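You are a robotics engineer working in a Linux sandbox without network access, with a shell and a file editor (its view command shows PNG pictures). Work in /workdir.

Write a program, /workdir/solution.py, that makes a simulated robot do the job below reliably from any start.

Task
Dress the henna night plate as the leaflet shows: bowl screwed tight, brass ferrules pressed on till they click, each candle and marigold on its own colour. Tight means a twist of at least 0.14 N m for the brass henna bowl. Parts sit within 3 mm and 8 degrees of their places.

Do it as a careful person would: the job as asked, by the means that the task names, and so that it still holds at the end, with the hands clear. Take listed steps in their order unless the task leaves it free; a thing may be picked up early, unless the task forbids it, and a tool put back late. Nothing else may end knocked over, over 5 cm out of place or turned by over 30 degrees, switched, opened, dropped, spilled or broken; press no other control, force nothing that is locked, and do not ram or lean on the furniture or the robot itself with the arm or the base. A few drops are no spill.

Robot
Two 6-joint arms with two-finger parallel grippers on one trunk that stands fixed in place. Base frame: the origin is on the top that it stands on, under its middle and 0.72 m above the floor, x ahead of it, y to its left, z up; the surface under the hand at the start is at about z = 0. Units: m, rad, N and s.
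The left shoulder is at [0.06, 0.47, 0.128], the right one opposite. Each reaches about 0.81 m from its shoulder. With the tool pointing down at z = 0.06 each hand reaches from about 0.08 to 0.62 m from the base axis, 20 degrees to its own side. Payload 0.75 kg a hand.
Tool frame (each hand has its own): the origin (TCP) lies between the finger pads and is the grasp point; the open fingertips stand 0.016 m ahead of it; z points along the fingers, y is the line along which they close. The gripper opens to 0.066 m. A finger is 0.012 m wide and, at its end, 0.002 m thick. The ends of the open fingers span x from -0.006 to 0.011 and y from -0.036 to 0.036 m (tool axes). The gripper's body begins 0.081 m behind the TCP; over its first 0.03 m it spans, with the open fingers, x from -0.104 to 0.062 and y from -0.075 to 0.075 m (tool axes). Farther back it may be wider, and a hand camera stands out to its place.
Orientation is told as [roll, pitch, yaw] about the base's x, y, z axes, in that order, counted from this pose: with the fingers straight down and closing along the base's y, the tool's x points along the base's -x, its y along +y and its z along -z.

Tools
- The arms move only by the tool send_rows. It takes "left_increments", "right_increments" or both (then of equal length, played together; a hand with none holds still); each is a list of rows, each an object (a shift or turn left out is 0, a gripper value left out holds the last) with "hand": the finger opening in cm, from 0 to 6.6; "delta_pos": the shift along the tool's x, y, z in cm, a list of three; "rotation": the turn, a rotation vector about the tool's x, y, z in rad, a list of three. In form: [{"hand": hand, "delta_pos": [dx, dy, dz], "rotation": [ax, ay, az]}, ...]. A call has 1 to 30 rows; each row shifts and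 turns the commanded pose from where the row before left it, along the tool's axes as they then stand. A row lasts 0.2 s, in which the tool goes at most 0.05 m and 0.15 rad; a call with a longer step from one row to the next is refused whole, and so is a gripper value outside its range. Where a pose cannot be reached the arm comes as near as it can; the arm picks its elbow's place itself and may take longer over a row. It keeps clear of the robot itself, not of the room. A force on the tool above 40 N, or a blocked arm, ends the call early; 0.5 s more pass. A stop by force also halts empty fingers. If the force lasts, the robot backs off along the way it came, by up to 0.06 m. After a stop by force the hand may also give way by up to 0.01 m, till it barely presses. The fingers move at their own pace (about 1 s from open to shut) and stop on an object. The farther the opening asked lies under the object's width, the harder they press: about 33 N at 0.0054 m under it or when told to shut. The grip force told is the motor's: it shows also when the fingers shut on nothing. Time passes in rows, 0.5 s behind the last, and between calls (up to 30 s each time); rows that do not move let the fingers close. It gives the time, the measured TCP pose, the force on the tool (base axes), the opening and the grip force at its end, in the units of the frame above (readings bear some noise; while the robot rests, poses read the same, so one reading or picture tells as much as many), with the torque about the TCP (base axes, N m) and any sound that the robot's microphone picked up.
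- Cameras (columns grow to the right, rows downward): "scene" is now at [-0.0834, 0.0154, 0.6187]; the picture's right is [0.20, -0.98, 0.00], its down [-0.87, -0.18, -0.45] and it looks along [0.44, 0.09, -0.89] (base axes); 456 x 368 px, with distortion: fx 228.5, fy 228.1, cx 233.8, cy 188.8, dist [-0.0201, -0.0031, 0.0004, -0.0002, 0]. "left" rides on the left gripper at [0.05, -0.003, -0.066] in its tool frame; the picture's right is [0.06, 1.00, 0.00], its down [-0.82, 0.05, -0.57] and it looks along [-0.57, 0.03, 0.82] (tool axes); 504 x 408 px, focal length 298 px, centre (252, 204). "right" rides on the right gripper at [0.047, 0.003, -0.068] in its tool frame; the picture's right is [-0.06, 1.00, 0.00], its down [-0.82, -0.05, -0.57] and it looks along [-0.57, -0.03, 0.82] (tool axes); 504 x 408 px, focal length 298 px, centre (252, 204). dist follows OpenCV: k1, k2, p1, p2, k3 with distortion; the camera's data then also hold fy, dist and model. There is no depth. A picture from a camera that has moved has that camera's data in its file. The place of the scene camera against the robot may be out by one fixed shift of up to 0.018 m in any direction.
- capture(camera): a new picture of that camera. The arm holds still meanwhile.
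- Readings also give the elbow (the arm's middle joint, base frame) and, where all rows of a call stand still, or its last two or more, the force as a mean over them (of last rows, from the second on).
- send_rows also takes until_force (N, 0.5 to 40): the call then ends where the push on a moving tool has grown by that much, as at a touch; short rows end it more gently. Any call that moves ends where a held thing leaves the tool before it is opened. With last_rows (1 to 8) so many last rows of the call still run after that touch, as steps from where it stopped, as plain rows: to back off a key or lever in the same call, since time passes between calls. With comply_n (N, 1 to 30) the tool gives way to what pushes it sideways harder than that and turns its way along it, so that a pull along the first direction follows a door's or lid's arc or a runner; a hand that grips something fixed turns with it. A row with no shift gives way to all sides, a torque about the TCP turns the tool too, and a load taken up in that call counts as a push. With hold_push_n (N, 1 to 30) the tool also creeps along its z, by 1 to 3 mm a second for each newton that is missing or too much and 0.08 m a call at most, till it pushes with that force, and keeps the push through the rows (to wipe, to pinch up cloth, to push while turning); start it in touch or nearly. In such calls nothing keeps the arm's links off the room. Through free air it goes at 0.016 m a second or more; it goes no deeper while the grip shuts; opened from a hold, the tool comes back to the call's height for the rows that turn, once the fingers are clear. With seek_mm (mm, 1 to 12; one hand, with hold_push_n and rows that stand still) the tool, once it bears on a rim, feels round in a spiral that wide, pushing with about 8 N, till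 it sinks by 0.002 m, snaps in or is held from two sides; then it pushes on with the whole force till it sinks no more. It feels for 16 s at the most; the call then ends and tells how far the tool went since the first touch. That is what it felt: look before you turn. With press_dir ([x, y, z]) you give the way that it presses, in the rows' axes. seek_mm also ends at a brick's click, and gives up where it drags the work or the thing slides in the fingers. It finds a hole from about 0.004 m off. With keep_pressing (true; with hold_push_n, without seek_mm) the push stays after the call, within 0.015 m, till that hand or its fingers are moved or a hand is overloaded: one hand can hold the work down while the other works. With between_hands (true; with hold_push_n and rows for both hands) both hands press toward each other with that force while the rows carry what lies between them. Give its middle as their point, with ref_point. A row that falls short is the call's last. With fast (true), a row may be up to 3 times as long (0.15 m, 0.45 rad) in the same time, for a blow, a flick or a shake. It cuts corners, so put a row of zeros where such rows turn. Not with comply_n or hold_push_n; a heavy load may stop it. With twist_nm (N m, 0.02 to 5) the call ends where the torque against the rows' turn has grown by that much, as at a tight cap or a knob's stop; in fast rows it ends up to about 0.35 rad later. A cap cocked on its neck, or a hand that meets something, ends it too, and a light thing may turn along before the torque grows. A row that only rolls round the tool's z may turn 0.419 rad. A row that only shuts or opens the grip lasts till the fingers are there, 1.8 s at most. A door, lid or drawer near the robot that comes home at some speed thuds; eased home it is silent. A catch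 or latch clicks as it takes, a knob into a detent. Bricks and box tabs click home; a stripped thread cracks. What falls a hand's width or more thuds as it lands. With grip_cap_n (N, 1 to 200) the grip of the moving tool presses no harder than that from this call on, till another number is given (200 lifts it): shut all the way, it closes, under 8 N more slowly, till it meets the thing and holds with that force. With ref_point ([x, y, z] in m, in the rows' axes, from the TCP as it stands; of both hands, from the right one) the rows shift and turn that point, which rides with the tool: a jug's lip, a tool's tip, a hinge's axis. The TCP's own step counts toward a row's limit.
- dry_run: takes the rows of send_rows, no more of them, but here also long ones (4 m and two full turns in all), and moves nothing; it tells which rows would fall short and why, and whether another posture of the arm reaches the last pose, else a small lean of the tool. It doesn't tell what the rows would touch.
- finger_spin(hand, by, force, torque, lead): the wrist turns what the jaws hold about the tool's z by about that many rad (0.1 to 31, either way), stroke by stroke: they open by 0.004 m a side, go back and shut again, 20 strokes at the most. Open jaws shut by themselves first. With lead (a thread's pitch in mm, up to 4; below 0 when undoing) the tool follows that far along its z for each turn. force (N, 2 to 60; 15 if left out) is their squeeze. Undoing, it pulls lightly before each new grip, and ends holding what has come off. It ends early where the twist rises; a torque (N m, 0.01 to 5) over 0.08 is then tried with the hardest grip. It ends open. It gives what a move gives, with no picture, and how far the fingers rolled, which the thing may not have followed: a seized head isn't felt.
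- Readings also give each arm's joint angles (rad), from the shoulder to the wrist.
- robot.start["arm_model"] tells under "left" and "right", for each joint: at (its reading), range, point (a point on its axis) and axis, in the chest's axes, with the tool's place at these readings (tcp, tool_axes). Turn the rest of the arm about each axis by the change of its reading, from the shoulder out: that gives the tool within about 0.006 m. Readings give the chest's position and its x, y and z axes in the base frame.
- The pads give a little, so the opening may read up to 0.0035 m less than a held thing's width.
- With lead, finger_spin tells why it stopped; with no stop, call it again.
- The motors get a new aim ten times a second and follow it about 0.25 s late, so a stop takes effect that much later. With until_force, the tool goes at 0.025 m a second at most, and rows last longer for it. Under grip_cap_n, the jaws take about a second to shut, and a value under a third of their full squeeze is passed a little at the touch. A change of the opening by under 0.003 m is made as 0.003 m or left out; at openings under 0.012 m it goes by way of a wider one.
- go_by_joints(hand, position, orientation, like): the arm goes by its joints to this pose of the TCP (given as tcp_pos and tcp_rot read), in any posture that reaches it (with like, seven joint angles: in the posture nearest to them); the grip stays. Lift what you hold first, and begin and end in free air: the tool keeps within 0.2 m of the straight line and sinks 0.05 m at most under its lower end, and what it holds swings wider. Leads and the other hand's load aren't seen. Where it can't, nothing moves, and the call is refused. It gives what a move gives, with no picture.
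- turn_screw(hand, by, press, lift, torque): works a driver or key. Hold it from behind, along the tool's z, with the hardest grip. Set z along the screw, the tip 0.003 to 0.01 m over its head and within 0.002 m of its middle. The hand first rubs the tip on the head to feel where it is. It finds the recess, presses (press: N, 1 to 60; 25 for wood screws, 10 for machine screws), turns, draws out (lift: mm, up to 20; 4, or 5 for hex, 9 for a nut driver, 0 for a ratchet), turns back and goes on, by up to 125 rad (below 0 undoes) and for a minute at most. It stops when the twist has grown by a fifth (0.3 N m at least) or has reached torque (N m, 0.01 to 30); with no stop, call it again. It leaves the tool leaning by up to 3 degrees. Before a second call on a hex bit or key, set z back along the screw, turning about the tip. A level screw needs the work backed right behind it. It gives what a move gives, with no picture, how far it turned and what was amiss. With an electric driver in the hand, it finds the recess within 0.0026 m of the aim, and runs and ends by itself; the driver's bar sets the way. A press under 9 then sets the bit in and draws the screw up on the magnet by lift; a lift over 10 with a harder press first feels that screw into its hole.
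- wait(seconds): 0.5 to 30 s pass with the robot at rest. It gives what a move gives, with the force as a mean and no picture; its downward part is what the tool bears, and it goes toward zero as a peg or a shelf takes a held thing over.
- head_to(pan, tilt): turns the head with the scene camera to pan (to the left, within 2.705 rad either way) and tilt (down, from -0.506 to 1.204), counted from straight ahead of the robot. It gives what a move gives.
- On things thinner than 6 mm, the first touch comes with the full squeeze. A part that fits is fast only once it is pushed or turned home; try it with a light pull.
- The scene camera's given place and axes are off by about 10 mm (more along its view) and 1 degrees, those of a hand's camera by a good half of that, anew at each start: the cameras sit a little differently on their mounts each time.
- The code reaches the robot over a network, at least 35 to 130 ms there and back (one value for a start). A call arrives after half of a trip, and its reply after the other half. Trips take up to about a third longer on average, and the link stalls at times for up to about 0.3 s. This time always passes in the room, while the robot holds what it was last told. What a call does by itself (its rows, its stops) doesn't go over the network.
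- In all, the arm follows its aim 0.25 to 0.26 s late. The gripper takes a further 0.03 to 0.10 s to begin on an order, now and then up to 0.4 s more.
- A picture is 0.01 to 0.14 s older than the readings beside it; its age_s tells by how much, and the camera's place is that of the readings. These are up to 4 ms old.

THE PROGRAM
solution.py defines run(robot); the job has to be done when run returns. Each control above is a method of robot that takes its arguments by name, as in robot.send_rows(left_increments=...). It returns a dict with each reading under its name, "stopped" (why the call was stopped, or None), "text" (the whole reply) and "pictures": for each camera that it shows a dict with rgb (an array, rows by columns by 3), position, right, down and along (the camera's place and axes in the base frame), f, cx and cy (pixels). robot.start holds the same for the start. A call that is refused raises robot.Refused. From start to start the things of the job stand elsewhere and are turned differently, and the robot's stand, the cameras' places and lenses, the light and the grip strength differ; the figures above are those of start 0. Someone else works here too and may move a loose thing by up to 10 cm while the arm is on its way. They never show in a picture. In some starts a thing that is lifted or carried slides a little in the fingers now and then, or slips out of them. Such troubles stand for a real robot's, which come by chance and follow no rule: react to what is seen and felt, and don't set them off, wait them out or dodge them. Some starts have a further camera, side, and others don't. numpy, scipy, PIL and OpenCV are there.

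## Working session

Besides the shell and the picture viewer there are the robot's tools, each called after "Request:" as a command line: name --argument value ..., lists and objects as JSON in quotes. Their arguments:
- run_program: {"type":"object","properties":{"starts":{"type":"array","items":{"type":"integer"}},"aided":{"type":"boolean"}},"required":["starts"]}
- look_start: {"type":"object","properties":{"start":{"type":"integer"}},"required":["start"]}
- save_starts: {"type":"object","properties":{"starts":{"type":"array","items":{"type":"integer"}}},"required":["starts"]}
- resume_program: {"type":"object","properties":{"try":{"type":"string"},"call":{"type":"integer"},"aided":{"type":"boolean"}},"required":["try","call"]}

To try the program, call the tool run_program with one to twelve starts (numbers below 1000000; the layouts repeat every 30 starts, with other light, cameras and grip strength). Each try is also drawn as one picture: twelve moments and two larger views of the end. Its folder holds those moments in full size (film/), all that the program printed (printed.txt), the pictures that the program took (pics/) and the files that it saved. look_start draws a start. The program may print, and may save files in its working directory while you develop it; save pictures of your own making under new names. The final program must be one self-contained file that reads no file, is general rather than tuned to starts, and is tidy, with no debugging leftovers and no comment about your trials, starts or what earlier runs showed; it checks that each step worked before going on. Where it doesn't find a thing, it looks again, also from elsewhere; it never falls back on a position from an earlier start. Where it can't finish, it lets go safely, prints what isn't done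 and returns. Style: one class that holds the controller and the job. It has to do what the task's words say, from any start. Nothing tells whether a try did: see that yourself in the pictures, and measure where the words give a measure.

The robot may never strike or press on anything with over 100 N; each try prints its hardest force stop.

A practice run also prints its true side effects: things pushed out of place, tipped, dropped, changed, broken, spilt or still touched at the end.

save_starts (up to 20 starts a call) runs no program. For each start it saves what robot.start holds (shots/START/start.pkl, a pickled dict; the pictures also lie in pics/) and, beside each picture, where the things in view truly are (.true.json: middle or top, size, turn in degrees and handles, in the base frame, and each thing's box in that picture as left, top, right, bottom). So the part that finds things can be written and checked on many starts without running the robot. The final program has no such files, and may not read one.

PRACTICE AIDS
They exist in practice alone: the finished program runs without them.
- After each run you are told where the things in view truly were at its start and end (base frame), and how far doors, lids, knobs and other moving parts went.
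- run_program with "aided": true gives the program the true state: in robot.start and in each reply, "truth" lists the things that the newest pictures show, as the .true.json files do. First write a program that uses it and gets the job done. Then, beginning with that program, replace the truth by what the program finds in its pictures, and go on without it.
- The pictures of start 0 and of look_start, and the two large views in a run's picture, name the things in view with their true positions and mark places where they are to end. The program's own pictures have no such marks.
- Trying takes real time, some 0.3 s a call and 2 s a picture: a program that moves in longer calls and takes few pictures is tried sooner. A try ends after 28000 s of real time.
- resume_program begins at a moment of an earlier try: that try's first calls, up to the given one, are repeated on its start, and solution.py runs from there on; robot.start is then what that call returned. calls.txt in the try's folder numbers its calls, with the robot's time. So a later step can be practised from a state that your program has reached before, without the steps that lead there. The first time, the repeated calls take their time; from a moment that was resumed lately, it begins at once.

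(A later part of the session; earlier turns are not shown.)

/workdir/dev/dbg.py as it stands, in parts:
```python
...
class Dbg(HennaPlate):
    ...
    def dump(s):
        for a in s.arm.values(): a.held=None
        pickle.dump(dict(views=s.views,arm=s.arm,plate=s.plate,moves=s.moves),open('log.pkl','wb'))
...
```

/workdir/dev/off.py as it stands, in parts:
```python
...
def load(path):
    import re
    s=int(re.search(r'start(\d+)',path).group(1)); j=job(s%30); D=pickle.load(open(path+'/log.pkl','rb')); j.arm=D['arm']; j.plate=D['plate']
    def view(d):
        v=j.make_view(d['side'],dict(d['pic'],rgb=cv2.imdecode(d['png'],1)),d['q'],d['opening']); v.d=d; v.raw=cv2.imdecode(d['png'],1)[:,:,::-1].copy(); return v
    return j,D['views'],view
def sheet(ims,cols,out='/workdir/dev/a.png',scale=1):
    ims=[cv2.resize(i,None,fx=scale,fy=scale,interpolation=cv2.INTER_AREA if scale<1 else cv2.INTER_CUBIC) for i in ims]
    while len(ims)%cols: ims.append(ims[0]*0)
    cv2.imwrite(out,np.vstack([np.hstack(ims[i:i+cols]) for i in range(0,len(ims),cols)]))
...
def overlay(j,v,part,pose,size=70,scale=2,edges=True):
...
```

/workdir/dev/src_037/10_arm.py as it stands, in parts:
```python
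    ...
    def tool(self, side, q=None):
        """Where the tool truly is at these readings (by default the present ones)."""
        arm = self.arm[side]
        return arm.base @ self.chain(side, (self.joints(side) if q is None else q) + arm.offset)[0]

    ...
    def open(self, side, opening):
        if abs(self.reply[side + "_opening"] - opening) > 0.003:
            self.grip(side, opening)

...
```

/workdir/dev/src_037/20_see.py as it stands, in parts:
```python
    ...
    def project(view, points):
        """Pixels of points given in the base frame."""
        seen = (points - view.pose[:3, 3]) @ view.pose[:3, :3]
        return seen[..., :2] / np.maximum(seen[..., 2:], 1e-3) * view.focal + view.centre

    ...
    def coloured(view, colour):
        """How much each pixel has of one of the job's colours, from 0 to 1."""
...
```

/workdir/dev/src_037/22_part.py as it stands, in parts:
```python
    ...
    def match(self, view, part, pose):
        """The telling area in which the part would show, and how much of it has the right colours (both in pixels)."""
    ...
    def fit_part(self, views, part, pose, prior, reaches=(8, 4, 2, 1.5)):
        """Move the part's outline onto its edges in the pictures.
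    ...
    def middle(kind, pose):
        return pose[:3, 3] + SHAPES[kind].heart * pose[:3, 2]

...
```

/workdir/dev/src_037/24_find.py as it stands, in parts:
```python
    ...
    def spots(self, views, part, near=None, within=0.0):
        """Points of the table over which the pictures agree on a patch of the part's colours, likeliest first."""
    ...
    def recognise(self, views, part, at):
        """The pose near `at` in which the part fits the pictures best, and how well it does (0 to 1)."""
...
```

Request:
run_program --starts '[63]' --aided true

```text
start 63: the program ran to its end; ended at 726 s after 465 calls; force stops 0; side effects: none; picture: runs/039_start63/film.png
truly, at the start (base frame, m): henna night plate middle [0.245, 0.022, 0.011], turned 173.0 degrees; candle middle [0.385, -0.195, 0.039], turned 180.0 degrees; plastic marigold middle [0.247, 0.361, 0.018], turned -114.0 degrees; candle middle [0.445, -0.195, 0.039], turned 180.0 degrees; plastic marigold middle [0.361, 0.18, 0.018], turned -103.0 degrees; candle middle [0.385, -0.255, 0.039], turned 180.0 degrees; plastic marigold middle [0.174, 0.292, 0.018], turned 131.0 degrees; candle middle [0.445, -0.255, 0.039], turned 180.0 degrees; plastic marigold middle [0.129, 0.213, 0.018], turned -90.0 degrees; brass henna bowl middle [0.379, 0.374, 0.025], turned -44.0 degrees; candle ferrule middle [0.475, -0.356, 0.013], turned 28.0 degrees; candle ferrule middle [0.275, -0.29, 0.013], turned 105.0 degrees; candle ferrule middle [0.436, -0.105, 0.013], turned 56.0 degrees; candle ferrule middle [0.39, -0.362, 0.013], turned 92.0 degrees; leaflet middle [0.609, 0.054, 0.133], turned -94.0 degrees; lac bangle middle [0.32, -0.445, 0.006], turned -90.0 degrees
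truly, at the end (base frame, m): henna night plate middle [0.245, 0.025, 0.011], turned 172.0 degrees; candle middle [0.385, -0.195, 0.039], turned 180.0 degrees; plastic marigold middle [0.247, 0.361, 0.018], turned -114.0 degrees; candle middle [0.445, -0.195, 0.039], turned 180.0 degrees; plastic marigold middle [0.361, 0.18, 0.018], turned -103.0 degrees; candle middle [0.385, -0.255, 0.039], turned 180.0 degrees; plastic marigold middle [0.174, 0.292, 0.018], turned 131.0 degrees; candle middle [0.445, -0.255, 0.039], turned 180.0 degrees; plastic marigold middle [0.129, 0.213, 0.018], turned -90.0 degrees; brass henna bowl middle [0.245, 0.025, 0.029], turned -97.0 degrees; candle ferrule middle [0.193, 0.094, 0.021], turned 31.0 degrees; candle ferrule middle [0.176, -0.027, 0.021], turned 135.0 degrees; candle ferrule middle [0.39, -0.362, 0.013], turned 92.0 degrees; lac bangle middle [0.32, -0.445, 0.006], turned -90.0 degrees; lac bangle middle [0.225, -0.445, 0.006], turned -90.0 degrees; kara bangle middle [0.32, -0.54, 0.008], turned -90.0 degrees
EXC olution.py", line 1948, in persist
    return step()
  File "solution.py", line 1920, in dress
    self.advance(part)
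    ~~~~~~~~~~~~^^^^^^
  File "solution.py", line 2032, in adv
    if s.ncall>420: raise RuntimeError('enough')
                    ^^^^^^^^^^^^^^^^^^^^^^^^^^^^
RuntimeError: enough
```

```bash
cd /workdir && grep -E "inspect|TROUBLE|openness|CHECK" runs/039_start63/dbg.txt | cut -c1-220; grep -h "inspect ferrule" runs/03[0-6]_*/dbg.txt | python3 -c "
import sys,re,numpy as np
S=[];L=[]
for l in sys.stdin:
    m=re.search(r'\[([^\]]*)\] q (\d\.\d+)',l); z=float(m.group(1).split()[2]); (S if abs(z)>0.9 else L).append(float(m.group(2)))
for X in (S,L): print(len(X),np.sort(X)[:40],np.percentile(X,[10,50,90]))
"
```

```text
#114 t162 CHECKPOINT surveyed
#122 t189 inspect bowl brass [0.3831 0.3726 0.0346] -> [0.3831 0.3724 0.0343] [-0.0074  0.0008  1.    ] q 0.57 ([0.379, 0.374, 0.025], -44.0, 0)
#147 t219 CHECKPOINT secure bowl
#214 t337 CHECKPOINT fitted bowl
#222 t350 inspect ferrule brass [ 0.4769 -0.3575  0.0129] -> [ 0.477  -0.3574  0.013 ] [0.8857 0.4643 0.0015] q 0.58 ([0.475, -0.356, 0.013], 28.0, 91)
#222 t350 openness [0.6  0.59] 1.19
#245 t391 inspect ferrule brass [ 0.0993 -0.1158  0.0168] -> [ 0.0991 -0.1154  0.0167] [-0.003   0.0005  1.    ] q 0.37 ([0.097, -0.114, 0.017], -15.0, 0)
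#245 t391 openness [0.6  0.31] 1.91
#268 t426 CHECKPOINT secure ferrule
#287 t444 CHECKPOINT fitted ferrule
#296 t463 inspect ferrule brass [ 0.2769 -0.2908  0.0132] -> [ 0.2774 -0.2908  0.0137] [-0.2518  0.9678 -0.005 ] q 0.52 ([0.275, -0.29, 0.013], 105.0, 91)
#296 t463 openness [0.6 0.6] 1.2
#322 t506 inspect ferrule brass [ 0.0995 -0.1154  0.017 ] -> [ 0.0992 -0.1153  0.0173] [ 0.0015 -0.0009  1.    ] q 0.36 ([0.097, -0.114, 0.017], -13.0, 0)
#322 t506 openness [0.6  0.32] 1.92
#351 t556 CHECKPOINT secure ferrule
#368 t574 CHECKPOINT fitted ferrule
#376 t588 inspect ferrule brass [ 0.4379 -0.1058  0.0134] -> [ 0.4385 -0.1065  0.0136] [-0.5663 -0.8241  0.0101] q 0.61 ([0.436, -0.105, 0.013], 56.0, 91)
#376 t588 openness [-0.6  -0.32] -0.92
#400 t632 inspect ferrule brass [ 0.1801 -0.1634  0.0136] -> [ 0.1834 -0.1628  0.0134] [-0.0072  1.     -0.0029] q 0.59 ([0.181, -0.162, 0.014], 3.0, 91)
#400 t632 openness [0.6 0.6] 2.12
#423 t672 inspect ferrule brass [ 0.0999 -0.1158  0.0171] -> [ 0.0996 -0.1155  0.0173] [0.0004 0.0002 1.    ] q 0.53 ([0.097, -0.114, 0.017], 4.0, 0)
#423 t672 openness [0.6 0.6] 2.2
#449 t710 CHECKPOINT secure ferrule
#465 t726 CHECKPOINT fitted ferrule
201 [0.   0.   0.   0.   0.05 0.07 0.09 0.12 0.16 0.16 0.16 0.17 0.18 0.19
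 0.19 0.19 0.19 0.2  0.2  0.21 0.21 0.22 0.22 0.23 0.23 0.24 0.25 0.25
 0.25 0.29 0.29 0.29 0.31 0.31 0.32 0.33 0.33 0.33 0.33 0.33] [0.21 0.46 0.54]
271 [0.   0.   0.   0.   0.   0.   0.   0.03 0.05 0.06 0.08 0.09 0.09 0.09
 0.1  0.1  0.15 0.16 0.18 0.29 0.32 0.35 0.37 0.39 0.41 0.41 0.42 0.43
 0.44 0.44 0.44 0.44 0.44 0.44 0.45 0.46 0.46 0.46 0.46 0.46] [0.43 0.53 0.6 ]
```

```bash
cd /workdir && cat dev/off.py | sed -n 20,60p; cat > dev/t37.py <<'E'
# collect close inspections (pairs of views) with truth
exec(open('/workdir/dev/off.py').read())
import re
cases=[]
for path in sorted(glob.glob('/workdir/runs/03[0-9]_*')+glob.glob('/workdir/runs/02[5-9]_*')):
    try: txt=open(path+'/dbg.txt').read()
    except Exception: continue
    for m in re.finditer(r'#(\d+) t\d+ inspect (\w+) (\w+) \[([^\]]*)\] -> \[([^\]]*)\] \[([^\]]*)\] q (\d\.\d+) (.*)',txt):
        f=lambda s:np.array(list(map(float,s.split())))
        cases.append(dict(path=path,n=int(m[1]),kind=m[2],colour=m[3],at=f(m[4]),mid=f(m[5]),axis=f(m[6]),q=float(m[7]),true=eval(m[8])))
pickle.dump(cases,open('/workdir/dev/insp.pkl','wb')); print(len(cases))
for c in cases:
    if c['kind'] in('ferrule','bowl') and c['q']<0.26: print(c['path'][14:],c['n'],c['kind'],c['at'],c['axis'][2],c['q'],c['true'])
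E
python3 dev/t37.py; cat runs/037_start63/pics/274_left.json
```

```text
    P=origin+us[None,:,None]*a+ws[:,None,None]*b
    im=cv2.remap(v.raw,j.project(v,P).astype(np.float32),None,cv2.INTER_CUBIC); im=np.clip((im/255.)**gamma*255,0,255).astype(np.uint8); o=im.copy()
    if grid:
        for u in np.arange(np.ceil(ra[0]/grid),ra[1]/grid)*grid:
            x=int(round((u-ra[0])/cell)); cv2.line(o,(x,0),(x,len(ws)),(255,0,0) if abs(u)>1e-9 else (0,0,255),1); cv2.putText(im,'%d'%round(u*1000),(x+1,10),0,0.3,(0,0,0)); cv2.putText(o,'%d'%round(u*1000),(x+1,10),0,0.3,(0,0,0))
        for w in np.arange(np.ceil(rb[0]/grid),rb[1]/grid)*grid:
            y=int(round((rb[1]-w)/cell)); cv2.line(o,(0,y),(len(us),y),(255,0,0) if abs(w)>1e-9 else (0,0,255),1); cv2.putText(im,'%d'%round(w*1000),(0,y-1),0,0.3,(0,0,0)); cv2.putText(o,'%d'%round(w*1000),(0,y-1),0,0.3,(0,0,0))
    return cv2.addWeighted(im,0.7,o,0.3,0)
def overlay(j,v,part,pose,size=70,scale=2,edges=True):
    c=j.project(v,j.middle(part.kind,pose)); M=np.array([[scale,0,-scale*(c[0]-size)],[0,scale,-scale*(c[1]-size)]],float)
    im=cv2.warpAffine(v.raw,M,(2*size*scale,2*size*scale),flags=cv2.INTER_CUBIC)
    f=cv2.warpAffine(v.free.astype(np.uint8),M,im.shape[:2]); im[f==0,0]=120
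    pts,n=j.outline(v,part.kind,pose)
    for p in j.project(v,carry(pose,pts)): cv2.circle(im,tuple(int(round(x)) for x in M@np.r_[p,1]),1,(255,255,0),-1)
    if edges:
        pts,n,px,w=j.part_edges(v,part,pose,2)
        for p,ww in zip(px,w): cv2.circle(im,tuple(int(round(x)) for x in M@np.r_[p,1]),1,(0,0,255) if ww>0.5 else (255,0,255),-1)
    return im
def ck(path):
    import re
    s=int(re.search(r'start(\d+)',path).group(1)); j=job(s%30); j.__dict__.update(pickle.load(open('/workdir/runs/'+path+'.pkl','rb')))
    j.say=j.state=j.rel=lambda *a,**k:None
    for p in j.parts:
        if p.place is not None: p.place=[x for x in PLACES if x.kind==p.kind and np.allclose(x.at,p.place.at,atol=0.004)][0]
    return j
def topview(j,extra=(),out='/workdir/dev/a.png',S=900):
    im=np.full((int(0.85*S),int(1.3*S),3),255,np.uint8); P=lambda p:(int((0.68-p[1])*S),int((0.75-p[0])*S))
    room=j.room('left',alone=True)
    for x,y,r,w,t in room.rings: cv2.circle(im,P((x,y)),int((r+w)*S),(0,160,160),1)
    for pose,half in j.boxes.values():
        c=carry(pose,np.array([[a,b,c] for a in(-1,1) for b in(-1,1) for c in(-1,1)])*half); cv2.polylines(im,[cv2.convexHull(np.array([P(p) for p in c]))],True,(100,100,100))
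    for b in room.balls: cv2.circle(im,P(b),int(b[3]*S),(0,0,200),1)
    for balls,col in extra:
        for b in balls: cv2.circle(im,P(b),int(b[3]*S),col,1)
    cv2.imwrite(out,im)
1205
025_start1 331 ferrule [0.1647 0.14   0.018 ] 1.0 0.18 ([0.163, 0.142, 0.017], -119.0, 0)
025_start1 472 ferrule [ 0.1647 -0.0528  0.0174] -0.0014 0.13 ([0.15, -0.055, 0.014], -80.0, 91)
027_start0 237 ferrule [ 0.1007 -0.1788  0.0129] 0.001 0.15 ([0.093, -0.176, 0.013], 134.0, 91)
027_start0 260 ferrule [0.1012 0.1724 0.0172] 1.0 0.18 ([0.1, 0.17, 0.017], -85.0, 0)
027_start0 287 ferrule [0.2722 0.1124 0.017 ] -0.0007 0.0 ([0.231, 0.113, 0.032], -101.0, 0)
027_start0 300 ferrule [0.3379 0.0687 0.0152] 1.0 0.12 ([0.231, 0.113, 0.032], -101.0, 0)
027_start0 306 ferrule [ 0.2653 -0.0289  0.0156] -0.0024 0.0 ([0.139, -0.102, 0.013], -135.0, 91)
027_start0 345 ferrule [0.2345 0.1139 0.0272] 1.0 0.08 ([0.231, 0.113, 0.032], -101.0, 0)
027_start3 209 ferrule [0.0993 0.1397 0.0167] 1.0 0.2 ([0.095, 0.141, 0.017], -52.0, 0)
027_start3 221 ferrule [0.2604 0.0326 0.0146] 1.0 0.08 ([0.095, 0.141, 0.017], -52.0, 0)
027_start3 331 ferrule [0.0987 0.1412 0.0167] 1.0 0.2 ([0.095, 0.143, 0.017], -34.0, 0)
027_start3 442 ferrule [0.1013 0.1413 0.0167] 1.0 0.21 ([0.098, 0.142, 0.017], -53.0, 0)
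027_start4 88 bowl [0.0487 0.242  0.0347] 0.2757 0.0 ([0.121, 0.179, 0.025], 30.0, 0)
029_start0 211 ferrule [0.0995 0.1726 0.0169] 1.0 0.18 ([0.098, 0.171, 0.017], -20.0, 0)
029_start0 585 ferrule [ 0.3833 -0.0213  0.0225] -0.0002 0.01 ([0.368, 0.019, 0.018], 16.0, 91)
029_start0 599 ferrule [0.3701 0.0211 0.0162] 0.0076 0.23 ([0.368, 0.019, 0.018], 16.0, 91)
029_start2 109 bowl [0.3488 0.4337 0.0337] 0.2778 0.01 ([0.377, 0.343, 0.025], 39.0, 0)
029_start5 370 ferrule [0.1    0.1068 0.0132] -0.0004 0.0 ([0.037, 0.188, 0.014], -150.0, 91)
029_start5 482 ferrule [0.0997 0.1092 0.017 ] 1.0 0.24 ([0.098, 0.111, 0.017], -40.0, 0)
030_start11 289 ferrule [ 0.1787 -0.0335  0.0199] 1.0 0.09 ([0.172, -0.021, 0.017], 106.0, 0)
030_start11 506 ferrule [ 0.164  -0.0213  0.0172] 1.0 0.0 ([0.139, 0.077, 0.017], -14.0, 0)
030_start11 546 ferrule [0.3678 0.0622 0.0222] 1.0 0.19 ([0.365, 0.066, 0.022], 25.0, 0)
030_start11 550 ferrule [0.3674 0.0625 0.0223] 1.0 0.23 ([0.365, 0.066, 0.022], 25.0, 0)
030_start12 407 ferrule [0.0995 0.1721 0.0174] 1.0 0.2 ([0.11, 0.174, 0.017], -84.0, 0)
030_start13 214 ferrule [0.1166 0.1081 0.0172] 1.0 0.22 ([0.125, 0.108, 0.017], -24.0, 0)
030_start13 298 ferrule [0.1152 0.1088 0.0173] 1.0 0.21 ([0.124, 0.11, 0.017], -49.0, 0)
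030_start13 371 ferrule [0.1005 0.2049 0.0172] 1.0 0.16 ([0.109, 0.205, 0.017], -67.0, 0)
030_start14 309 ferrule [ 0.1802 -0.2116  0.0129] -0.0016 0.03 ([0.188, -0.23, 0.014], -89.0, 91)
030_start14 492 ferrule [0.1144 0.0933 0.0172] 1.0 0.2 ([0.122, 0.096, 0.017], -57.0, 0)
030_start16 371 ferrule [ 0.1004 -0.258   0.0136] 0.0026 0.18 ([0.091, -0.256, 0.014], 180.0, 91)
030_start16 484 ferrule [0.1633 0.1727 0.0179] 1.0 0.17 ([0.158, 0.176, 0.017], -114.0, 0)
030_start16 496 ferrule [0.1639 0.1737 0.0173] 1.0 0.25 ([0.158, 0.176, 0.017], -114.0, 0)
030_start8 214 ferrule [ 0.1952 -0.1971  0.0134] -0.0028 0.1 ([0.195, -0.207, 0.013], -89.0, 91)
032_start17 366 ferrule [ 0.1331 -0.2269  0.0128] 1.0 0.19 ([0.139, -0.235, 0.013], -91.0, 91)
032_start19 205 ferrule [ 0.195  -0.1633  0.0138] -0.0008 0.0 ([0.172, -0.088, 0.014], -177.0, 91)
032_start19 231 ferrule [0.0999 0.1086 0.0179] 1.0 0.25 ([0.103, 0.109, 0.017], 145.0, 0)
032_start19 316 ferrule [0.0991 0.108  0.0182] 1.0 0.23 ([0.102, 0.111, 0.017], -74.0, 0)
032_start21 306 ferrule [ 0.3021 -0.1774  0.0139] 0.0007 0.0 ([0.22, -0.15, 0.014], -107.0, 91)
032_start23 356 ferrule [ 0.2214 -0.2233  0.0114] -0.0004 0.0 ([0.23, -0.163, 0.014], 59.0, 91)
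033_start20 317 ferrule [ 0.2125 -0.115   0.0202] 0.0102 0.09 ([0.196, -0.112, 0.017], 137.0, 0)
033_start20 489 ferrule [ 0.1321 -0.097   0.0182] -0.01 0.06 ([0.128, -0.088, 0.017], 89.0, 0)
033_start24 239 ferrule [0.0996 0.14   0.0172] 1.0 0.22 ([0.097, 0.14, 0.017], -44.0, 0)
033_start26 252 ferrule [ 0.1662 -0.0189  0.0197] 1.0 0.05 ([0.177, -0.01, 0.017], 43.0, 0)
033_start26 464 ferrule [ 0.3164 -0.1367  0.0136] -0.0015 0.16 ([0.229, -0.123, 0.014], -89.0, 91)
033_start26 511 ferrule [ 0.2775 -0.1459  0.0187] 0.0087 0.09 ([0.288, -0.136, 0.017], -166.0, 0)
033_start27 241 ferrule [ 0.181  -0.1792  0.013 ] 0.0019 0.1 ([0.174, -0.186, 0.014], -137.0, 91)
033_start27 416 ferrule [ 0.3352 -0.266   0.0134] 0.0002 0.0 ([0.299, -0.187, 0.014], -129.0, 91)
033_start28 244 ferrule [ 0.1003 -0.1627  0.0132] 1.0 0.16 ([0.092, -0.163, 0.014], 179.0, 91)
033_start28 419 ferrule [ 0.0864 -0.0537  0.0136] 0.0009 0.0 ([0.103, 0.013, 0.014], -96.0, 91)
033_start28 478 ferrule [0.0999 0.1571 0.0171] 1.0 0.19 ([0.098, 0.156, 0.017], -108.0, 0)
033_start28 575 ferrule [ 0.2478 -0.223   0.017 ] 1.0 0.0 ([0.231, -0.29, 0.017], 176.0, 0)
035_start40 517 ferrule [0.1004 0.1405 0.0177] 1.0 0.19 None
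035_start43 245 ferrule [ 0.1649 -0.1953  0.0136] 1.0 0.21 None
035_start43 266 ferrule [ 0.1859 -0.1183  0.017 ] -0.0012 0.05 None
035_start44 131 bowl [0.4839 0.3229 0.0345] 0.2757 0.0 None
035_start46 549 ferrule [ 0.161  -0.1766  0.017 ] 1.0 0.0 None
035_start48 517 ferrule [ 0.1631 -0.0204  0.0144] 1.0 0.07 None
035_start49 243 ferrule [ 0.0992 -0.1945  0.0136] -0.0028 0.08 None
035_start49 273 ferrule [0.1003 0.109  0.0179] 1.0 0.25 None
036_start51 294 ferrule [0.4705 0.1497 0.0132] -0.0047 0.15 None
036_start51 335 ferrule [0.1326 0.1563 0.0183] 1.0 0.24 None
036_start52 328 ferrule [ 0.222  -0.2405  0.0139] -0.0023 0.0 None
036_start55 327 ferrule [ 0.228  -0.1482  0.0138] 1.0 0.12 None
036_start57 405 ferrule [ 0.2825 -0.1636  0.0133] 0.0 0.0 None
036_start58 350 ferrule [0.0993 0.1579 0.0167] 1.0 0.18 None
036_start59 325 ferrule [ 0.2781 -0.1094  0.017 ] -0.0004 0.09 None
036_start59 450 ferrule [ 0.1804 -0.1803  0.0131] 0.9997 0.16 None
036_start59 575 ferrule [ 0.1825 -0.0843  0.017 ] 1.0 0.0 None
{"position": [0.0916, 0.2337, 0.1565], "right": [0.986, 0.1647, -0.0246], "down": [0.1277, -0.6532, 0.7463], "along": [0.1068, -0.7391, -0.6651], "f": 297.7, "cx": 252.0, "cy": 204.0, "age_s": 0.047}
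```

```bash
cd /workdir && cat > dev/t38.py <<'E'
exec(open('/workdir/dev/off.py').read())
for a in sys.argv[1:]: exec(open(a).read())
cases=pickle.load(open('/workdir/dev/insp.pkl','rb'))
sel=[c for c in cases if c['kind']=='ferrule' and 0.15<c['q']<0.26 and c['axis'][2]>0.99 and c['at'][1]>0.09][-14:]
ims=[]
for c in sel:
    j,V,view=load(c['path']); j.say=lambda *a:None
    K=pickle.load(open(sorted(glob.glob(c['path']+'/ck*.pkl'))[0],'rb')); j.leaflet=K['leaflet']; j.blocks=K['blocks']
    D=[d for d in V if d['n']<=c['n']][-2:]; j.plate=D[-1]['plate']; vs=[view(d) for d in D]
    part=SimpleNamespace(kind='ferrule',colour='brass')
    pose,q=j.recognise(vs,part,c['at'])
    _,e=j.fit_part(vs,part,pose,lambda p:np.zeros(1),(1.5,))
    A=np.sum([j.match(v,part,pose) for v in vs],0)
    print(c['path'][14:],c['n'],'q %.2f edge %.2f col %.2f'%(q,e,A[1]/A[0]),pose[2,2].round(2))
    for v in vs:
        ims.append(overlay(j,v,part,pose,48,2))
        cc=j.project(v,j.middle('ferrule',pose)); M=np.array([[2,0,-2*(cc[0]-48)],[0,2,-2*(cc[1]-48)]],float)
        ims.append(cv2.cvtColor(cv2.warpAffine((255*j.coloured(v,'brass')).astype(np.uint8),M,(192,192)),cv2.COLOR_GRAY2BGR))
sheet(ims,8)
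E
python3 dev/t38.py
```

```text
030_start13 214 q 0.22 edge 0.51 col 0.43 1.0
030_start13 298 q 0.21 edge 0.49 col 0.42 1.0
030_start13 371 q 0.16 edge 0.47 col 0.35 1.0
030_start14 492 q 0.20 edge 0.48 col 0.43 1.0
030_start16 484 q 0.16 edge 0.50 col 0.39 1.0
030_start16 496 q 0.25 edge 0.53 col 0.46 1.0
032_start19 231 q 0.25 edge 0.53 col 0.47 1.0
032_start19 316 q 0.23 edge 0.50 col 0.45 1.0
033_start24 239 q 0.22 edge 0.53 col 0.41 1.0
033_start28 478 q 0.19 edge 0.49 col 0.40 1.0
035_start40 517 q 0.19 edge 0.51 col 0.41 1.0
035_start49 273 q 0.26 edge 0.55 col 0.46 1.0
036_start51 335 q 0.24 edge 0.55 col 0.51 1.0
036_start58 350 q 0.18 edge 0.49 col 0.40 1.0
```

View /workdir/dev/a.png

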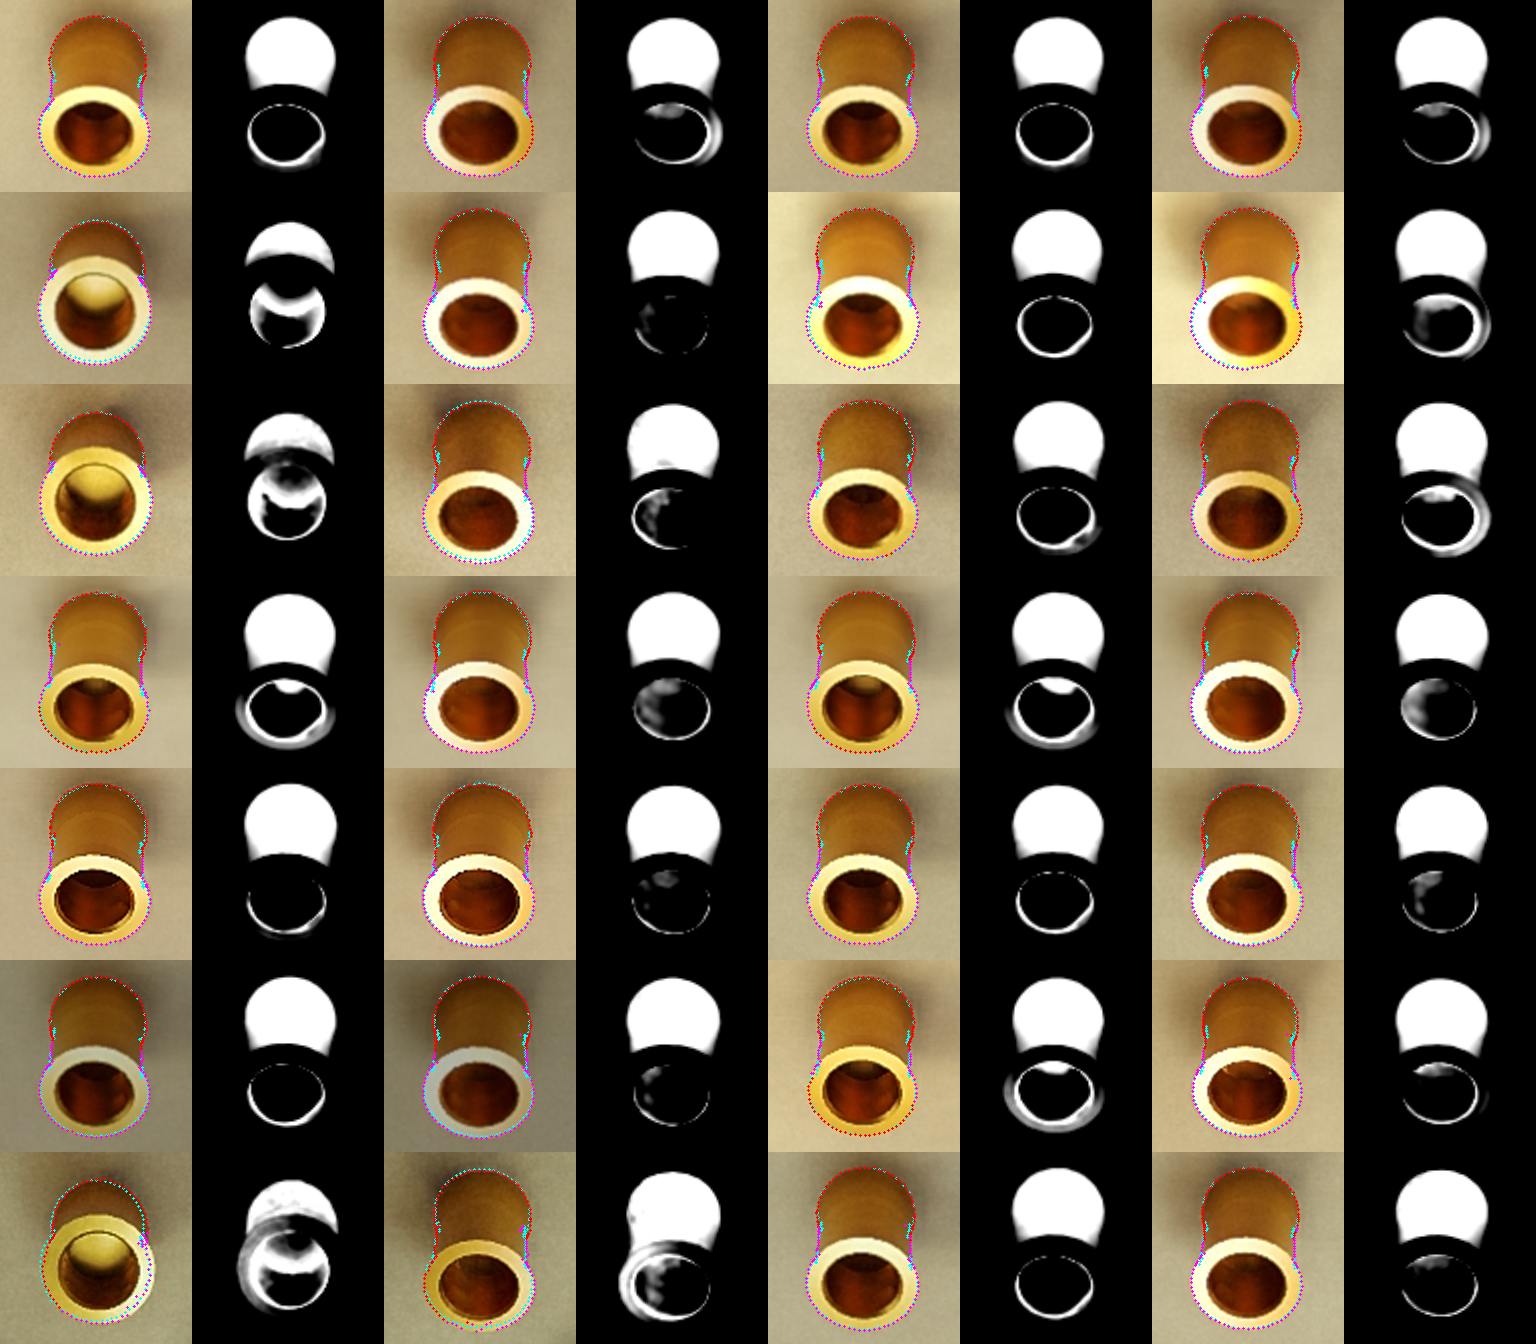

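```bash
cd /workdir && cat dev/src/30_room.py; sed -n 1,200p dev/src/50_plan.py; grep -n "def viewpoints" -A28 dev/src/*.py | cut -d- -f3-
```

```text
    # ------------------------------------------------------------------ keeping clear

    @staticmethod
    def fingers(opening):
        return np.concatenate([FINGER * [1, s, 1, 1] + [0, s * opening / 2, 0, 0] for s in (-1, 1)])

    def body(self, side, q, opening=OPEN, load=None):
        """Balls (x, y, z, radius) that fill the arm and what it holds."""
        arm = self.arm[side]
        tool, elbow, wrist, _ = self.chain(side, q + arm.offset)
        balls = np.concatenate([self.fingers(opening), GRIPPER] + ([] if load is None else [load]))
        forearm = [np.r_[wrist + s * (elbow - wrist), 0.04] for s in np.linspace(0, 1, 7)]
        crank = np.r_[SHOULDER[side] + rz(HANDED[side] * q[0]) @ ry(q[1]) @ (UPPER_ARM * UP), 0.04]
        balls = np.concatenate([np.c_[carry(tool, balls[:, :3]), balls[:, 3]], forearm, [crank]])
        return np.c_[carry(arm.base, balls[:, :3]), balls[:, 3]]

    @staticmethod
    def part_balls(kind, pose):
        """Balls that fill a part."""
        balls = np.array(PART_BALLS[kind]) / 1000
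        return np.c_[carry(pose, balls[:, :3]), balls[:, 3]]

    def room(self, side, without=None, alone=False):
        """What this arm has to keep clear of: rings (x, y, radius, half width, top), boxes and balls."""
        rings, boxes = list(FIXED_RINGS), list(FIXED_BOXES) + list(self.boxes.values())
        if self.plate is not None:
            rings.append((*self.plate[:2, 3], PLATE_RADIUS - 0.005, 0.006, RIM_HEIGHT))
            rings += [(*place[:2], 0, 0.007, RIM_HEIGHT) for place in carry(self.plate, FLOWERS[::2])]
        other = OTHER[side]
        balls = [MAST] + ([] if alone else [self.body(other, self.joints(other))])
        balls += [self.part_balls(part.kind, part.pose) for part in self.parts
                  if part.pose is not None and part is not without and part is not self.arm[side].held]
        return SimpleNamespace(rings=np.array(rings), boxes=[(inverse(pose), half) for pose, half in boxes],
                               balls=np.concatenate(balls))

    @staticmethod
    def gaps(room, balls):
        """Each ball's distance from the nearest thing in the room, the table left aside."""
        def outside(overs):
            return np.linalg.norm(np.maximum(overs, 0), axis=-1) + np.minimum(overs.max(-1), 0)

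        points, rings = balls[:, None, :3], room.rings
        across = np.abs(np.linalg.norm(points[..., :2] - rings[:, :2], axis=2) - rings[:, 2]) - rings[:, 3]
        gap = outside(np.stack([across, points[..., 2] - rings[:, 4]], -1)).min(1)
        gap = np.minimum(gap, (np.linalg.norm(points - room.balls[:, :3], axis=2) - room.balls[:, 3]).min(1))
        for into, half in room.boxes:
            gap = np.minimum(gap, outside(np.abs(carry(into, balls[:, :3])) - half))
        return gap - balls[:, 3]

    def clearances(self, room, side, q, opening=OPEN, load=None):
        """The arm's distance from the things in the room, and from the table."""
        balls = self.body(side, q, opening, load)
        return np.array([self.gaps(room, balls).min(), (balls[:, 2] - balls[:, 3]).min()])

    def route(self, side, goal, opening, load=None):
        """Corners, in joint space, of a free way from here to the goal. The margins taper towards its ends."""
        room, start = self.room(side), self.joints(side)
        ends = [self.clearances(room, side, q, opening, load) - 0.003 for q in (start, goal)]
        tips = [self.tool(side, q)[:3, 3] for q in (start, goal)]

        def free(a, b, care=1.0):
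            steps = int(self.apart(a, b) / 0.02 / care) + 2
            for s in sorted(np.linspace(0, 1, steps + 1)[1:], key=lambda s: abs(s - 0.5)):
                q = a + s * (b - a)
                tip = self.tool(side, q)[:3, 3]
                need = [end + care * np.array([0.15, 0.3]) * np.linalg.norm(tip - at) for end, at in zip(ends, tips)]
                need.append(care * np.array([0.02, 0.055]))
                if np.any(self.clearances(room, side, q, opening, load) < np.min(need, 0)):
                    return False
            return True

        def raised(q, height):
            pose = self.tool(side, q)
            inward = unit((SHOULDER[side] - pose[:3, 3]) * [1, 1, 0])
            tries = (self.solve(side, shifted(pose, height * UP + pull * inward))
                     for pull in (0, 0.02, 0.05, 0.1, -0.05))
            return next((x for x in tries if x is not None), q)

        if free(start, goal):
            return [start, goal]
        for height in (0.025, 0.05, 0.1, 0.16):
            a, b = (raised(q, max(height + max(t[2] for t in tips) - tip[2], 0)) for q, tip in zip((start, goal), tips))
            if free(start, a) and free(b, goal) and free(a, b):
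                return [start, a, b, goal]
        corners = self.detour(side, start, goal, free) or self.detour(side, start, goal, lambda a, b: free(a, b, 0.5))
        if corners is None:
            raise NoWay("no free way for the arm")
        return corners

    @staticmethod
    def apart(a, b):
        """Roughly how far the hand goes between two postures."""
        return np.abs(b - a) @ [0.6, 0.6, 0.5, 0.25, 0.25, 0.12]

    def detour(self, side, start, goal, free):
        """Grow ways from both ends by random free steps till two meet, then cut corners; None if none do."""
        low = np.maximum(np.minimum(start, goal) - 0.5, JOINT_LOW)
        high = np.minimum(np.maximum(start, goal) + 0.5, JOINT_HIGH)
        flattest = max(self.tool(side, q)[2, 2] for q in (start, goal)) + 0.2
        trees = [[start]], [[goal]]
        for i in range(1500):
            aim = self.random.uniform(low, high)
            way = min(trees[i % 2], key=lambda way: self.apart(way[-1], aim))
            q = way[-1] + (aim - way[-1]) * min(self.random.uniform(0.04, 0.3) / self.apart(way[-1], aim), 1)
            if self.tool(side, q)[2, 2] > flattest or not free(way[-1], q):
                continue
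            trees[i % 2].append(way + [q])
            rest = min(trees[1 - i % 2], key=lambda way: self.apart(way[-1], q))
            if free(q, rest[-1]):
                whole = (way + [q] + rest[::-1])[::1 - 2 * (i % 2)]
                corners = [0]
                while corners[-1] < len(whole) - 1:
                    at = corners[-1]
                    corners.append(next(k for k in range(len(whole) - 1, at, -1)
                                        if k == at + 1 or free(whole[at], whole[k])))
                return [whole[k] for k in corners]
        return None

    def travel(self, side, goal):
        """Take the arm round everything to the joint angles `goal`."""
        self.anchor(side)
        held = self.arm[side].held
        load = None if held is None else self.part_balls(held.kind, held.in_hand)
        corners = self.route(side, goal, self.reply[side + "_opening"], load)
        pace = 0.04 if held is None else 0.022
        self.follow(side, [q for a, b in zip(corners, corners[1:]) for q in self.swing_path(side, a, b, pace)])

    def park(self, side):
        rest = self.solve(side, REST[side])
        if np.abs(self.joints(side) - rest).max() > 0.1:
            self.travel(side, rest)

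    def aim(self, side, target, axes, distance, sight=(-0.33, 0.0, 0.94)):
        """The tool's pose that shows the target, from that far off, below the fingers in the picture."""
        return frame(target - axes @ (distance * np.array(sight) + self.arm[side].mount[:3, 3]), axes)

    def viewpoints(self, side, target, distance):
        """Free postures that show the target from that far off; steep views and short ways come first."""
        room, now, found = self.room(side), self.joints(side), []
        bearing = np.arctan2(*(target - SHOULDER[side])[1::-1])
        for yaw in bearing + np.linspace(-2.4, 2.4, 9):
            for lean in (-0.3, 0.0, 0.25, 0.5):
                q = self.solve(side, self.aim(side, target, tool_axes(yaw, lean), distance))
                if q is not None and q[2] > 0.6 and self.clearances(room, side, q).min() > 0.015:
                    found.append((abs(lean + 0.1) + 0.15 * np.abs(q - now).sum(), q))
        return [q for _, q in sorted(found, key=lambda item: item[0])]

    # ------------------------------------------------------------------ choosing grips

    @staticmethod
    def grasp(kind, pose, spin, angle, endwise=False):
        """The tool's pose for a grip on the part, `spin` round its axis and leaning by `angle` degrees against it."""
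        axis = pose[:3, 2]
        if abs(axis[2]) > 0.995:
            own = np.eye(3) if axis[2] > 0 else DOWN
        else:
            own = rz(np.arctan2(axis[1], axis[0])) @ ry(np.arccos(axis[2]))
        axes = own @ tool_axes(spin, np.radians(angle)) @ rz(endwise * np.pi / 2)
        return frame(pose[:3, 3] + SHAPES[kind].grip * axis - axes @ PINCH[kind], axes)

    def shallower(self, tool, span, floor):
        """The grip, drawn back a little if the fingertips would touch the floor."""
        fingers = self.fingers(span)
        lacking = floor + 0.0015 - (carry(tool, fingers[:, :3])[:, 2] - fingers[:, 3]).min()
        return shifted(tool, -np.clip(lacking / max(-tool[2, 2], 0.1), 0, 0.005) * tool[:3, 2])

    def backed_off(self, side, tool, way, distance):
        """Joint angles with the tool moved that far along `way`, or as far as the arm's reach allows."""
        inward = unit((SHOULDER[side] - tool[:3, 3]) * [1, 1, 0])
        tries = (self.solve(side, shifted(tool, share * distance * way + pull * inward))
                 for share, pull in ((1, 0), (0.8, 0), (0.7, 0.004)))
        return next((q for q in tries if q is not None and q[2] > 0.47), None)

    def grasp_cost(self, room, side, tool, span):
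        """How awkward a grip is; None if the hand can't get there and away again."""
        lean, cant = np.arccos(np.clip(-tool[2, 2], -1, 1)), abs(tool[2, 1])
        q = self.solve(side, tool) if lean < 1.1 and cant < 0.55 else None
        if q is None or abs(q[5]) > 2.8:
            return None
        back, above = self.backed_off(side, tool, -tool[:3, 2], 0.045), self.backed_off(side, tool, UP, 0.04)
        if back is None or above is None or max(np.abs(x - q).max() for x in (back, above)) > 0.6:
            return None
        gap, height = self.clearances(room, side, q, span)
        if gap < 0.001 or height < 0.001:
            return None
        gap = min(gap, *(self.clearances(room, side, x, span)[0] for x in (back, above)))
        if gap < 0.001:
            return None
        return (0.25 * lean**2 + 8 * max(lean - 0.96, 0) + 2 * cant + 6 * max(cant - 0.4, 0)
                + 0.6 * max(1 - gap / 0.015, 0) ** 2
                + 1.5 * max(0.85 - q[2], 0) + 2.5 * max(0.6 - q[4], 0) + 0.01 * q[5] ** 2 + 0.03 * q[3] ** 2)

    def blindness(self, side, q):
        """How badly the camera would show the plate's dots below the fingers, from 0 to 1."""
        seen = carry(inverse(self.tool(side, q) @ self.arm[side].mount) @ self.plate, DOTS)
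        u, v = (seen[:, :2] / np.maximum(seen[:, 2:], 1e-3)).T
        return max(1 - ((np.abs(u) < 0.8) & (v > -0.64) & (v < -0.1)).sum() / 32, 0)

    def fitting_cost(self, room, side, tool, span):
        """Like `grasp_cost`, for fitting a part: that takes a bent arm and, if it may be, the plate in sight."""
        cost = self.grasp_cost(room, side, tool, span)
        q = None if cost is None else self.solve(side, shifted(tool, 0.02 * UP))
        return None if q is None else cost + 3 * self.blindness(side, q) ** 2 + 3 * max(1.0 - q[2], 0)

    def holds(self, rooms, kind, pose, purpose="relay"):
        """The grips that can take, relay or fit the part at this pose: the cheapest for each (side, angle, endwise).

        To take a part out of a tight corner, the fingers may open less, reach less deep and grip off its middle.
        """
        angles, cost_of = (FITTING[kind], self.fitting_cost) if purpose == "fit" else (ANGLES, self.grasp_cost)
        lying, found = abs(pose[2, 2]) < 0.995, {}
        grips = [(angle, False) for angle in angles]
        if lying and kind == "ferrule":
            grips += [(-90, True), (90, True)]
        spins = (np.add.outer([0, np.pi], [0, -0.18, 0.18, -0.36, 0.36, -0.54, 0.54]).ravel() if lying
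                 else np.arange(24) * np.pi / 12)
        sides = [side for side in SIDES if np.linalg.norm((pose[:3, 3] - SHOULDER[side])[:2]) < 0.78]
        ways = [(0.0, SPANS[kind][0], 0.0)]
        if purpose == "take":
            ways += [(0.5 + 100 * abs(slide), SPANS[kind][-1], slide) for slide in OFF_MIDDLE[kind]]
        for (extra, span, slide), side, (angle, endwise), spin in product(ways, sides, grips, spins):
            hold, tool = (side, angle, endwise), self.grasp(kind, pose @ frame(slide * UP), spin, angle, endwise)
            span, extra = span + 0.008 * endwise, extra + 0.3 * endwise
            best = found[hold].cost if hold in found else np.inf
            if extra + 2 * abs(tool[2, 1]) < best and tool[2, 2] < -0.4 and not (endwise and slide):
                tool = self.shallower(tool, span, self.lowest(kind, pose)) if purpose == "take" else tool
                cost = cost_of(rooms[side], side, tool, span)
                if cost is not None and cost + extra < best:
                    found[hold] = SimpleNamespace(cost=cost + extra, side=side, tool=tool, span=span)
        return found

    def free_spots(self, room, near, count=5):
        """Open places on the table for putting a part down, the handiest for both arms first."""
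        points = TABLE[45:150:4, 45:230:4].reshape(-1, 3)
        gaps = self.gaps(room, np.c_[points + 0.012 * UP, np.zeros(len(points))])
        reach = np.array([np.linalg.norm((points - shoulder)[:, :2], axis=1) for shoulder in SHOULDER.values()])
        score = (np.minimum(gaps, 0.07)
                 - 0.2 * np.maximum(reach.max(0) - 0.58, 0) - 0.4 * np.maximum(reach.min(0) - 0.48, 0)
                 - 0.03 * np.linalg.norm(points - near, axis=1) - np.maximum(0.15 - np.linalg.norm(points, axis=1), 0))
        score[(gaps < 0.035) | (np.linalg.norm(points - self.plate[:3, 3], axis=1) < PLATE_RADIUS)] = -np.inf
        spots = []
        while len(spots) < count and score.max() > -np.inf:
            spots.append(points[score.argmax()])
            score[np.linalg.norm(points - spots[-1], axis=1) < 0.09] = -np.inf
        return spots

    def plan(self, part, places):
        """The first move of the cheapest way to get a part to one of the places, by way of the table if need be.

        Returns the grip, and either the place or a stop on the table.
        """
        kind = part.kind
        rooms = {side: self.room(side, part, alone=True) for side in SIDES}
        start, onward = self.holds(rooms, kind, part.pose, "take"), {}

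        def offer(hold, cost, place=None, stop=None):
            if cost < (onward[hold].cost if hold in onward else np.inf):
                onward[hold] = SimpleNamespace(cost=cost, place=place, stop=stop)

        def cheapest(grips):
            ways = [(grips[hold].cost + onward[hold].cost, hold) for hold in grips if hold in onward]
            return min(ways, default=(np.inf, None))

        for place in places:
            for hold, grip in self.holds(rooms, kind, self.seat(place, BOTTOM[kind] + 0.003), "fit").items():
                offer(hold, grip.cost + FITTING[kind][hold[1]], place=place)
        spots, stops = self.free_spots(rooms["left"], part.pose[:3, 3]), []
        for tilt, headings, good in ((0, 1, 1.5), (LYING[kind], 8, 3.0)):
            if cheapest(start)[0] < good:
                break
            poses = [self.resting(kind, at, np.radians(tilt), h * np.pi / 4) for at in spots for h in range(headings)]
            stops += [(pose, 2.0 if kind == "marigold" and not tilt else 1.0, self.holds(rooms, kind, pose))
                      for pose in poses]
            for pose, risk, grips in stops * 3:
                rest = cheapest(grips)[0]
                for hold, grip in grips.items():
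                    offer(hold, grip.cost + risk + rest, stop=pose)
        hold = cheapest(start)[1]
        if hold is None:
            raise Trouble(f"no grip gets the {kind} to its place")
        self.say("plan", kind, part.colour, hold, round(cheapest(start)[0], 2), None if onward[hold].stop is None else (onward[hold].stop[:3, 3], onward[hold].stop[:3, 2]))
        return start[hold], onward[hold].place, onward[hold].stop
dev/src/30_room.py:138:    def viewpoints(self, side, target, distance):
        """Free postures that show the target from that far off; steep views and short ways come first."""
        room, now, found = self.room(side), self.joints(side), []
        bearing = np.arctan2(*(target - SHOULDER[side])[1::-1])
        for yaw in bearing + np.linspace(-2.4, 2.4, 9):
            for lean in (-0.3, 0.0, 0.25, 0.5):
                q = self.solve(side, self.aim(side, target, tool_axes(yaw, lean), distance))
                if q is not None and q[2] > 0.6 and self.clearances(room, side, q).min() > 0.015:
                    found.append((abs(lean + 0.1) + 0.15 * np.abs(q - now).sum(), q))
        return [q for _, q in sorted(found, key=lambda item: item[0])]
```

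```bash
cd /workdir && nproc && cat > dev/t39.py <<'E'
# ferrule candidates in close looks and sweeps, labelled by truth
exec(open('/workdir/dev/off.py').read())
import multiprocessing as mp
cv2.setNumThreads(1)
for a in sys.argv[2:]: exec(open(a).read())
cases=pickle.load(open('/workdir/dev/insp.pkl','rb'))
def one(path):
    j,V,view=load(path); j.say=lambda *a:None; out=[]
    if not V[-1]['truth']: return out
    cks=sorted(glob.glob(path+'/ck*.pkl'),key=lambda p:int(p.split('ck')[-1][:-4]))
    if not cks: return out
    K=pickle.load(open(cks[0],'rb')); j.leaflet=K['leaflet']; j.blocks=K['blocks']; n0=int(cks[0].split('ck')[-1][:-4])
    part=SimpleNamespace(kind='ferrule',colour='brass')
    groups=[('close',[d for d in V if d['n']<=c['n']][-2:],c['at']) for c in cases if c['path']==path and c['kind']=='ferrule']
    far=[d for d in V if d['held'] is None and d['opening']>0.06 and (j.tool(d['side'],d['q'])@j.arm[d['side']].mount)[2,3]>0.235 and d['n']>n0-58]
    run=[]
    for d in far+[None]:
        if run and (d is None or d['n']-run[-1]['n']>7):
            if len(run)>=3: groups.append(('far',run,None))
            run=[]
        run.append(d)
    for tag,D,at in groups:
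        j.plate=D[-1]['plate']; vs=[view(d) for d in D]
        T=[t for d in D for t in d['truth'] if 'ferrule' in t['name']]
        others=[j.middle(k,p) for k,c,p in D[-1]['parts'] if k!='ferrule']
        ats=[a for a in j.spots(vs,part) if all(np.linalg.norm((a-o)[:2])>0.012 for o in others)][:10 if tag=='far' else 3]
        if at is not None: ats=[at]+[a for a in ats if np.linalg.norm((a-at)[:2])>0.02]
        for i,a in enumerate(ats):
            pose,q=j.recognise(vs,part,a); mid=j.middle('ferrule',pose)
            if q==0: continue
            t=min(T,key=lambda t:np.linalg.norm(t['centre']-mid)) if T else None
            off=np.linalg.norm(t['centre']-mid) if t else 1
            same=t is not None and (abs(t['tilt']-90)<30)==(abs(pose[2,2])<0.5)
            out.append(dict(path=path,ns=[d['n'] for d in D],tag=tag if tag=='far' or i==0 else 'aside',pose=pose,q=q,off=off,same=same,tilt=t and t['tilt'],onplate=np.linalg.norm((mid-j.plate[:3,3])[:2])<0.14))
    return out
with mp.Pool(2) as p: R=sum(p.map(one,sorted(glob.glob('/workdir/runs/03[0-3]_*')),1),[])
pickle.dump(R,open(sys.argv[1],'wb')); print(len(R))
E
cat > dev/t40.py <<'E'
import pickle,sys,numpy as np
np.set_printoptions(precision=2,linewidth=200,suppress=True)
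for f in sys.argv[1:]:
    R=pickle.load(open(f,'rb')); print('==',f)
    for tag in ('close','far','aside'):
        X=[r for r in R if r['tag']==tag]
        for name,sel in (('standing',lambda r:r['off']<0.014 and r['same'] and abs(r['pose'][2,2])>0.5 and not r['onplate']),('onplate',lambda r:r['off']<0.014 and r['same'] and r['onplate']),('lying',lambda r:r['off']<0.014 and r['same'] and abs(r['pose'][2,2])<0.5),('wrongpose',lambda r:r['off']<0.03 and not(r['off']<0.014 and r['same'])),('false',lambda r:r['off']>=0.03)):
            q=np.sort([r['q'] for r in X if sel(r)])
            if len(q): print(tag,name,len(q),'pass',(q>0.2).sum(),q[::-1][:12] if name in('false','wrongpose') else q[:12])
E
time timeout 570 python3 dev/t39.py dev/R39a.pkl; python3 dev/t40.py dev/R39a.pkl
```

```text
2
1076
== dev/R39a.pkl
close standing 106 pass 99 [0.06 0.07 0.08 0.15 0.16 0.16 0.19 0.2  0.2  0.21 0.22 0.22]
close onplate 2 pass 0 [0.18 0.2 ]
close lying 146 pass 143 [0.11 0.13 0.16 0.21 0.29 0.34 0.37 0.41 0.41 0.41 0.43 0.44]
close wrongpose 4 pass 0 [0.19 0.15 0.09 0.04]
far standing 3 pass 3 [0.31 0.38 0.41]
far onplate 13 pass 12 [0.15 0.27 0.3  0.31 0.39 0.45 0.46 0.51 0.54 0.55 0.63 0.67]
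far lying 99 pass 99 [0.33 0.38 0.39 0.4  0.41 0.41 0.41 0.41 0.42 0.42 0.43 0.43]
far wrongpose 4 pass 2 [0.45 0.39 0.19 0.16]
far false 121 pass 16 [0.63 0.62 0.33 0.33 0.31 0.28 0.27 0.26 0.25 0.22 0.22 0.21]
aside standing 1 pass 1 [0.5]
aside onplate 100 pass 98 [0.08 0.19 0.21 0.21 0.23 0.25 0.27 0.28 0.28 0.3  0.3  0.32]
aside lying 157 pass 147 [0.06 0.09 0.11 0.12 0.14 0.16 0.16 0.17 0.17 0.2  0.21 0.21]
aside wrongpose 44 pass 36 [0.67 0.59 0.58 0.57 0.54 0.53 0.51 0.46 0.45 0.44 0.44 0.42]
aside false 276 pass 211 [0.64 0.63 0.62 0.58 0.58 0.58 0.56 0.56 0.56 0.56 0.55 0.55]
real	1m15.900s
user	2m26.363s
sys	0m2.134s
```

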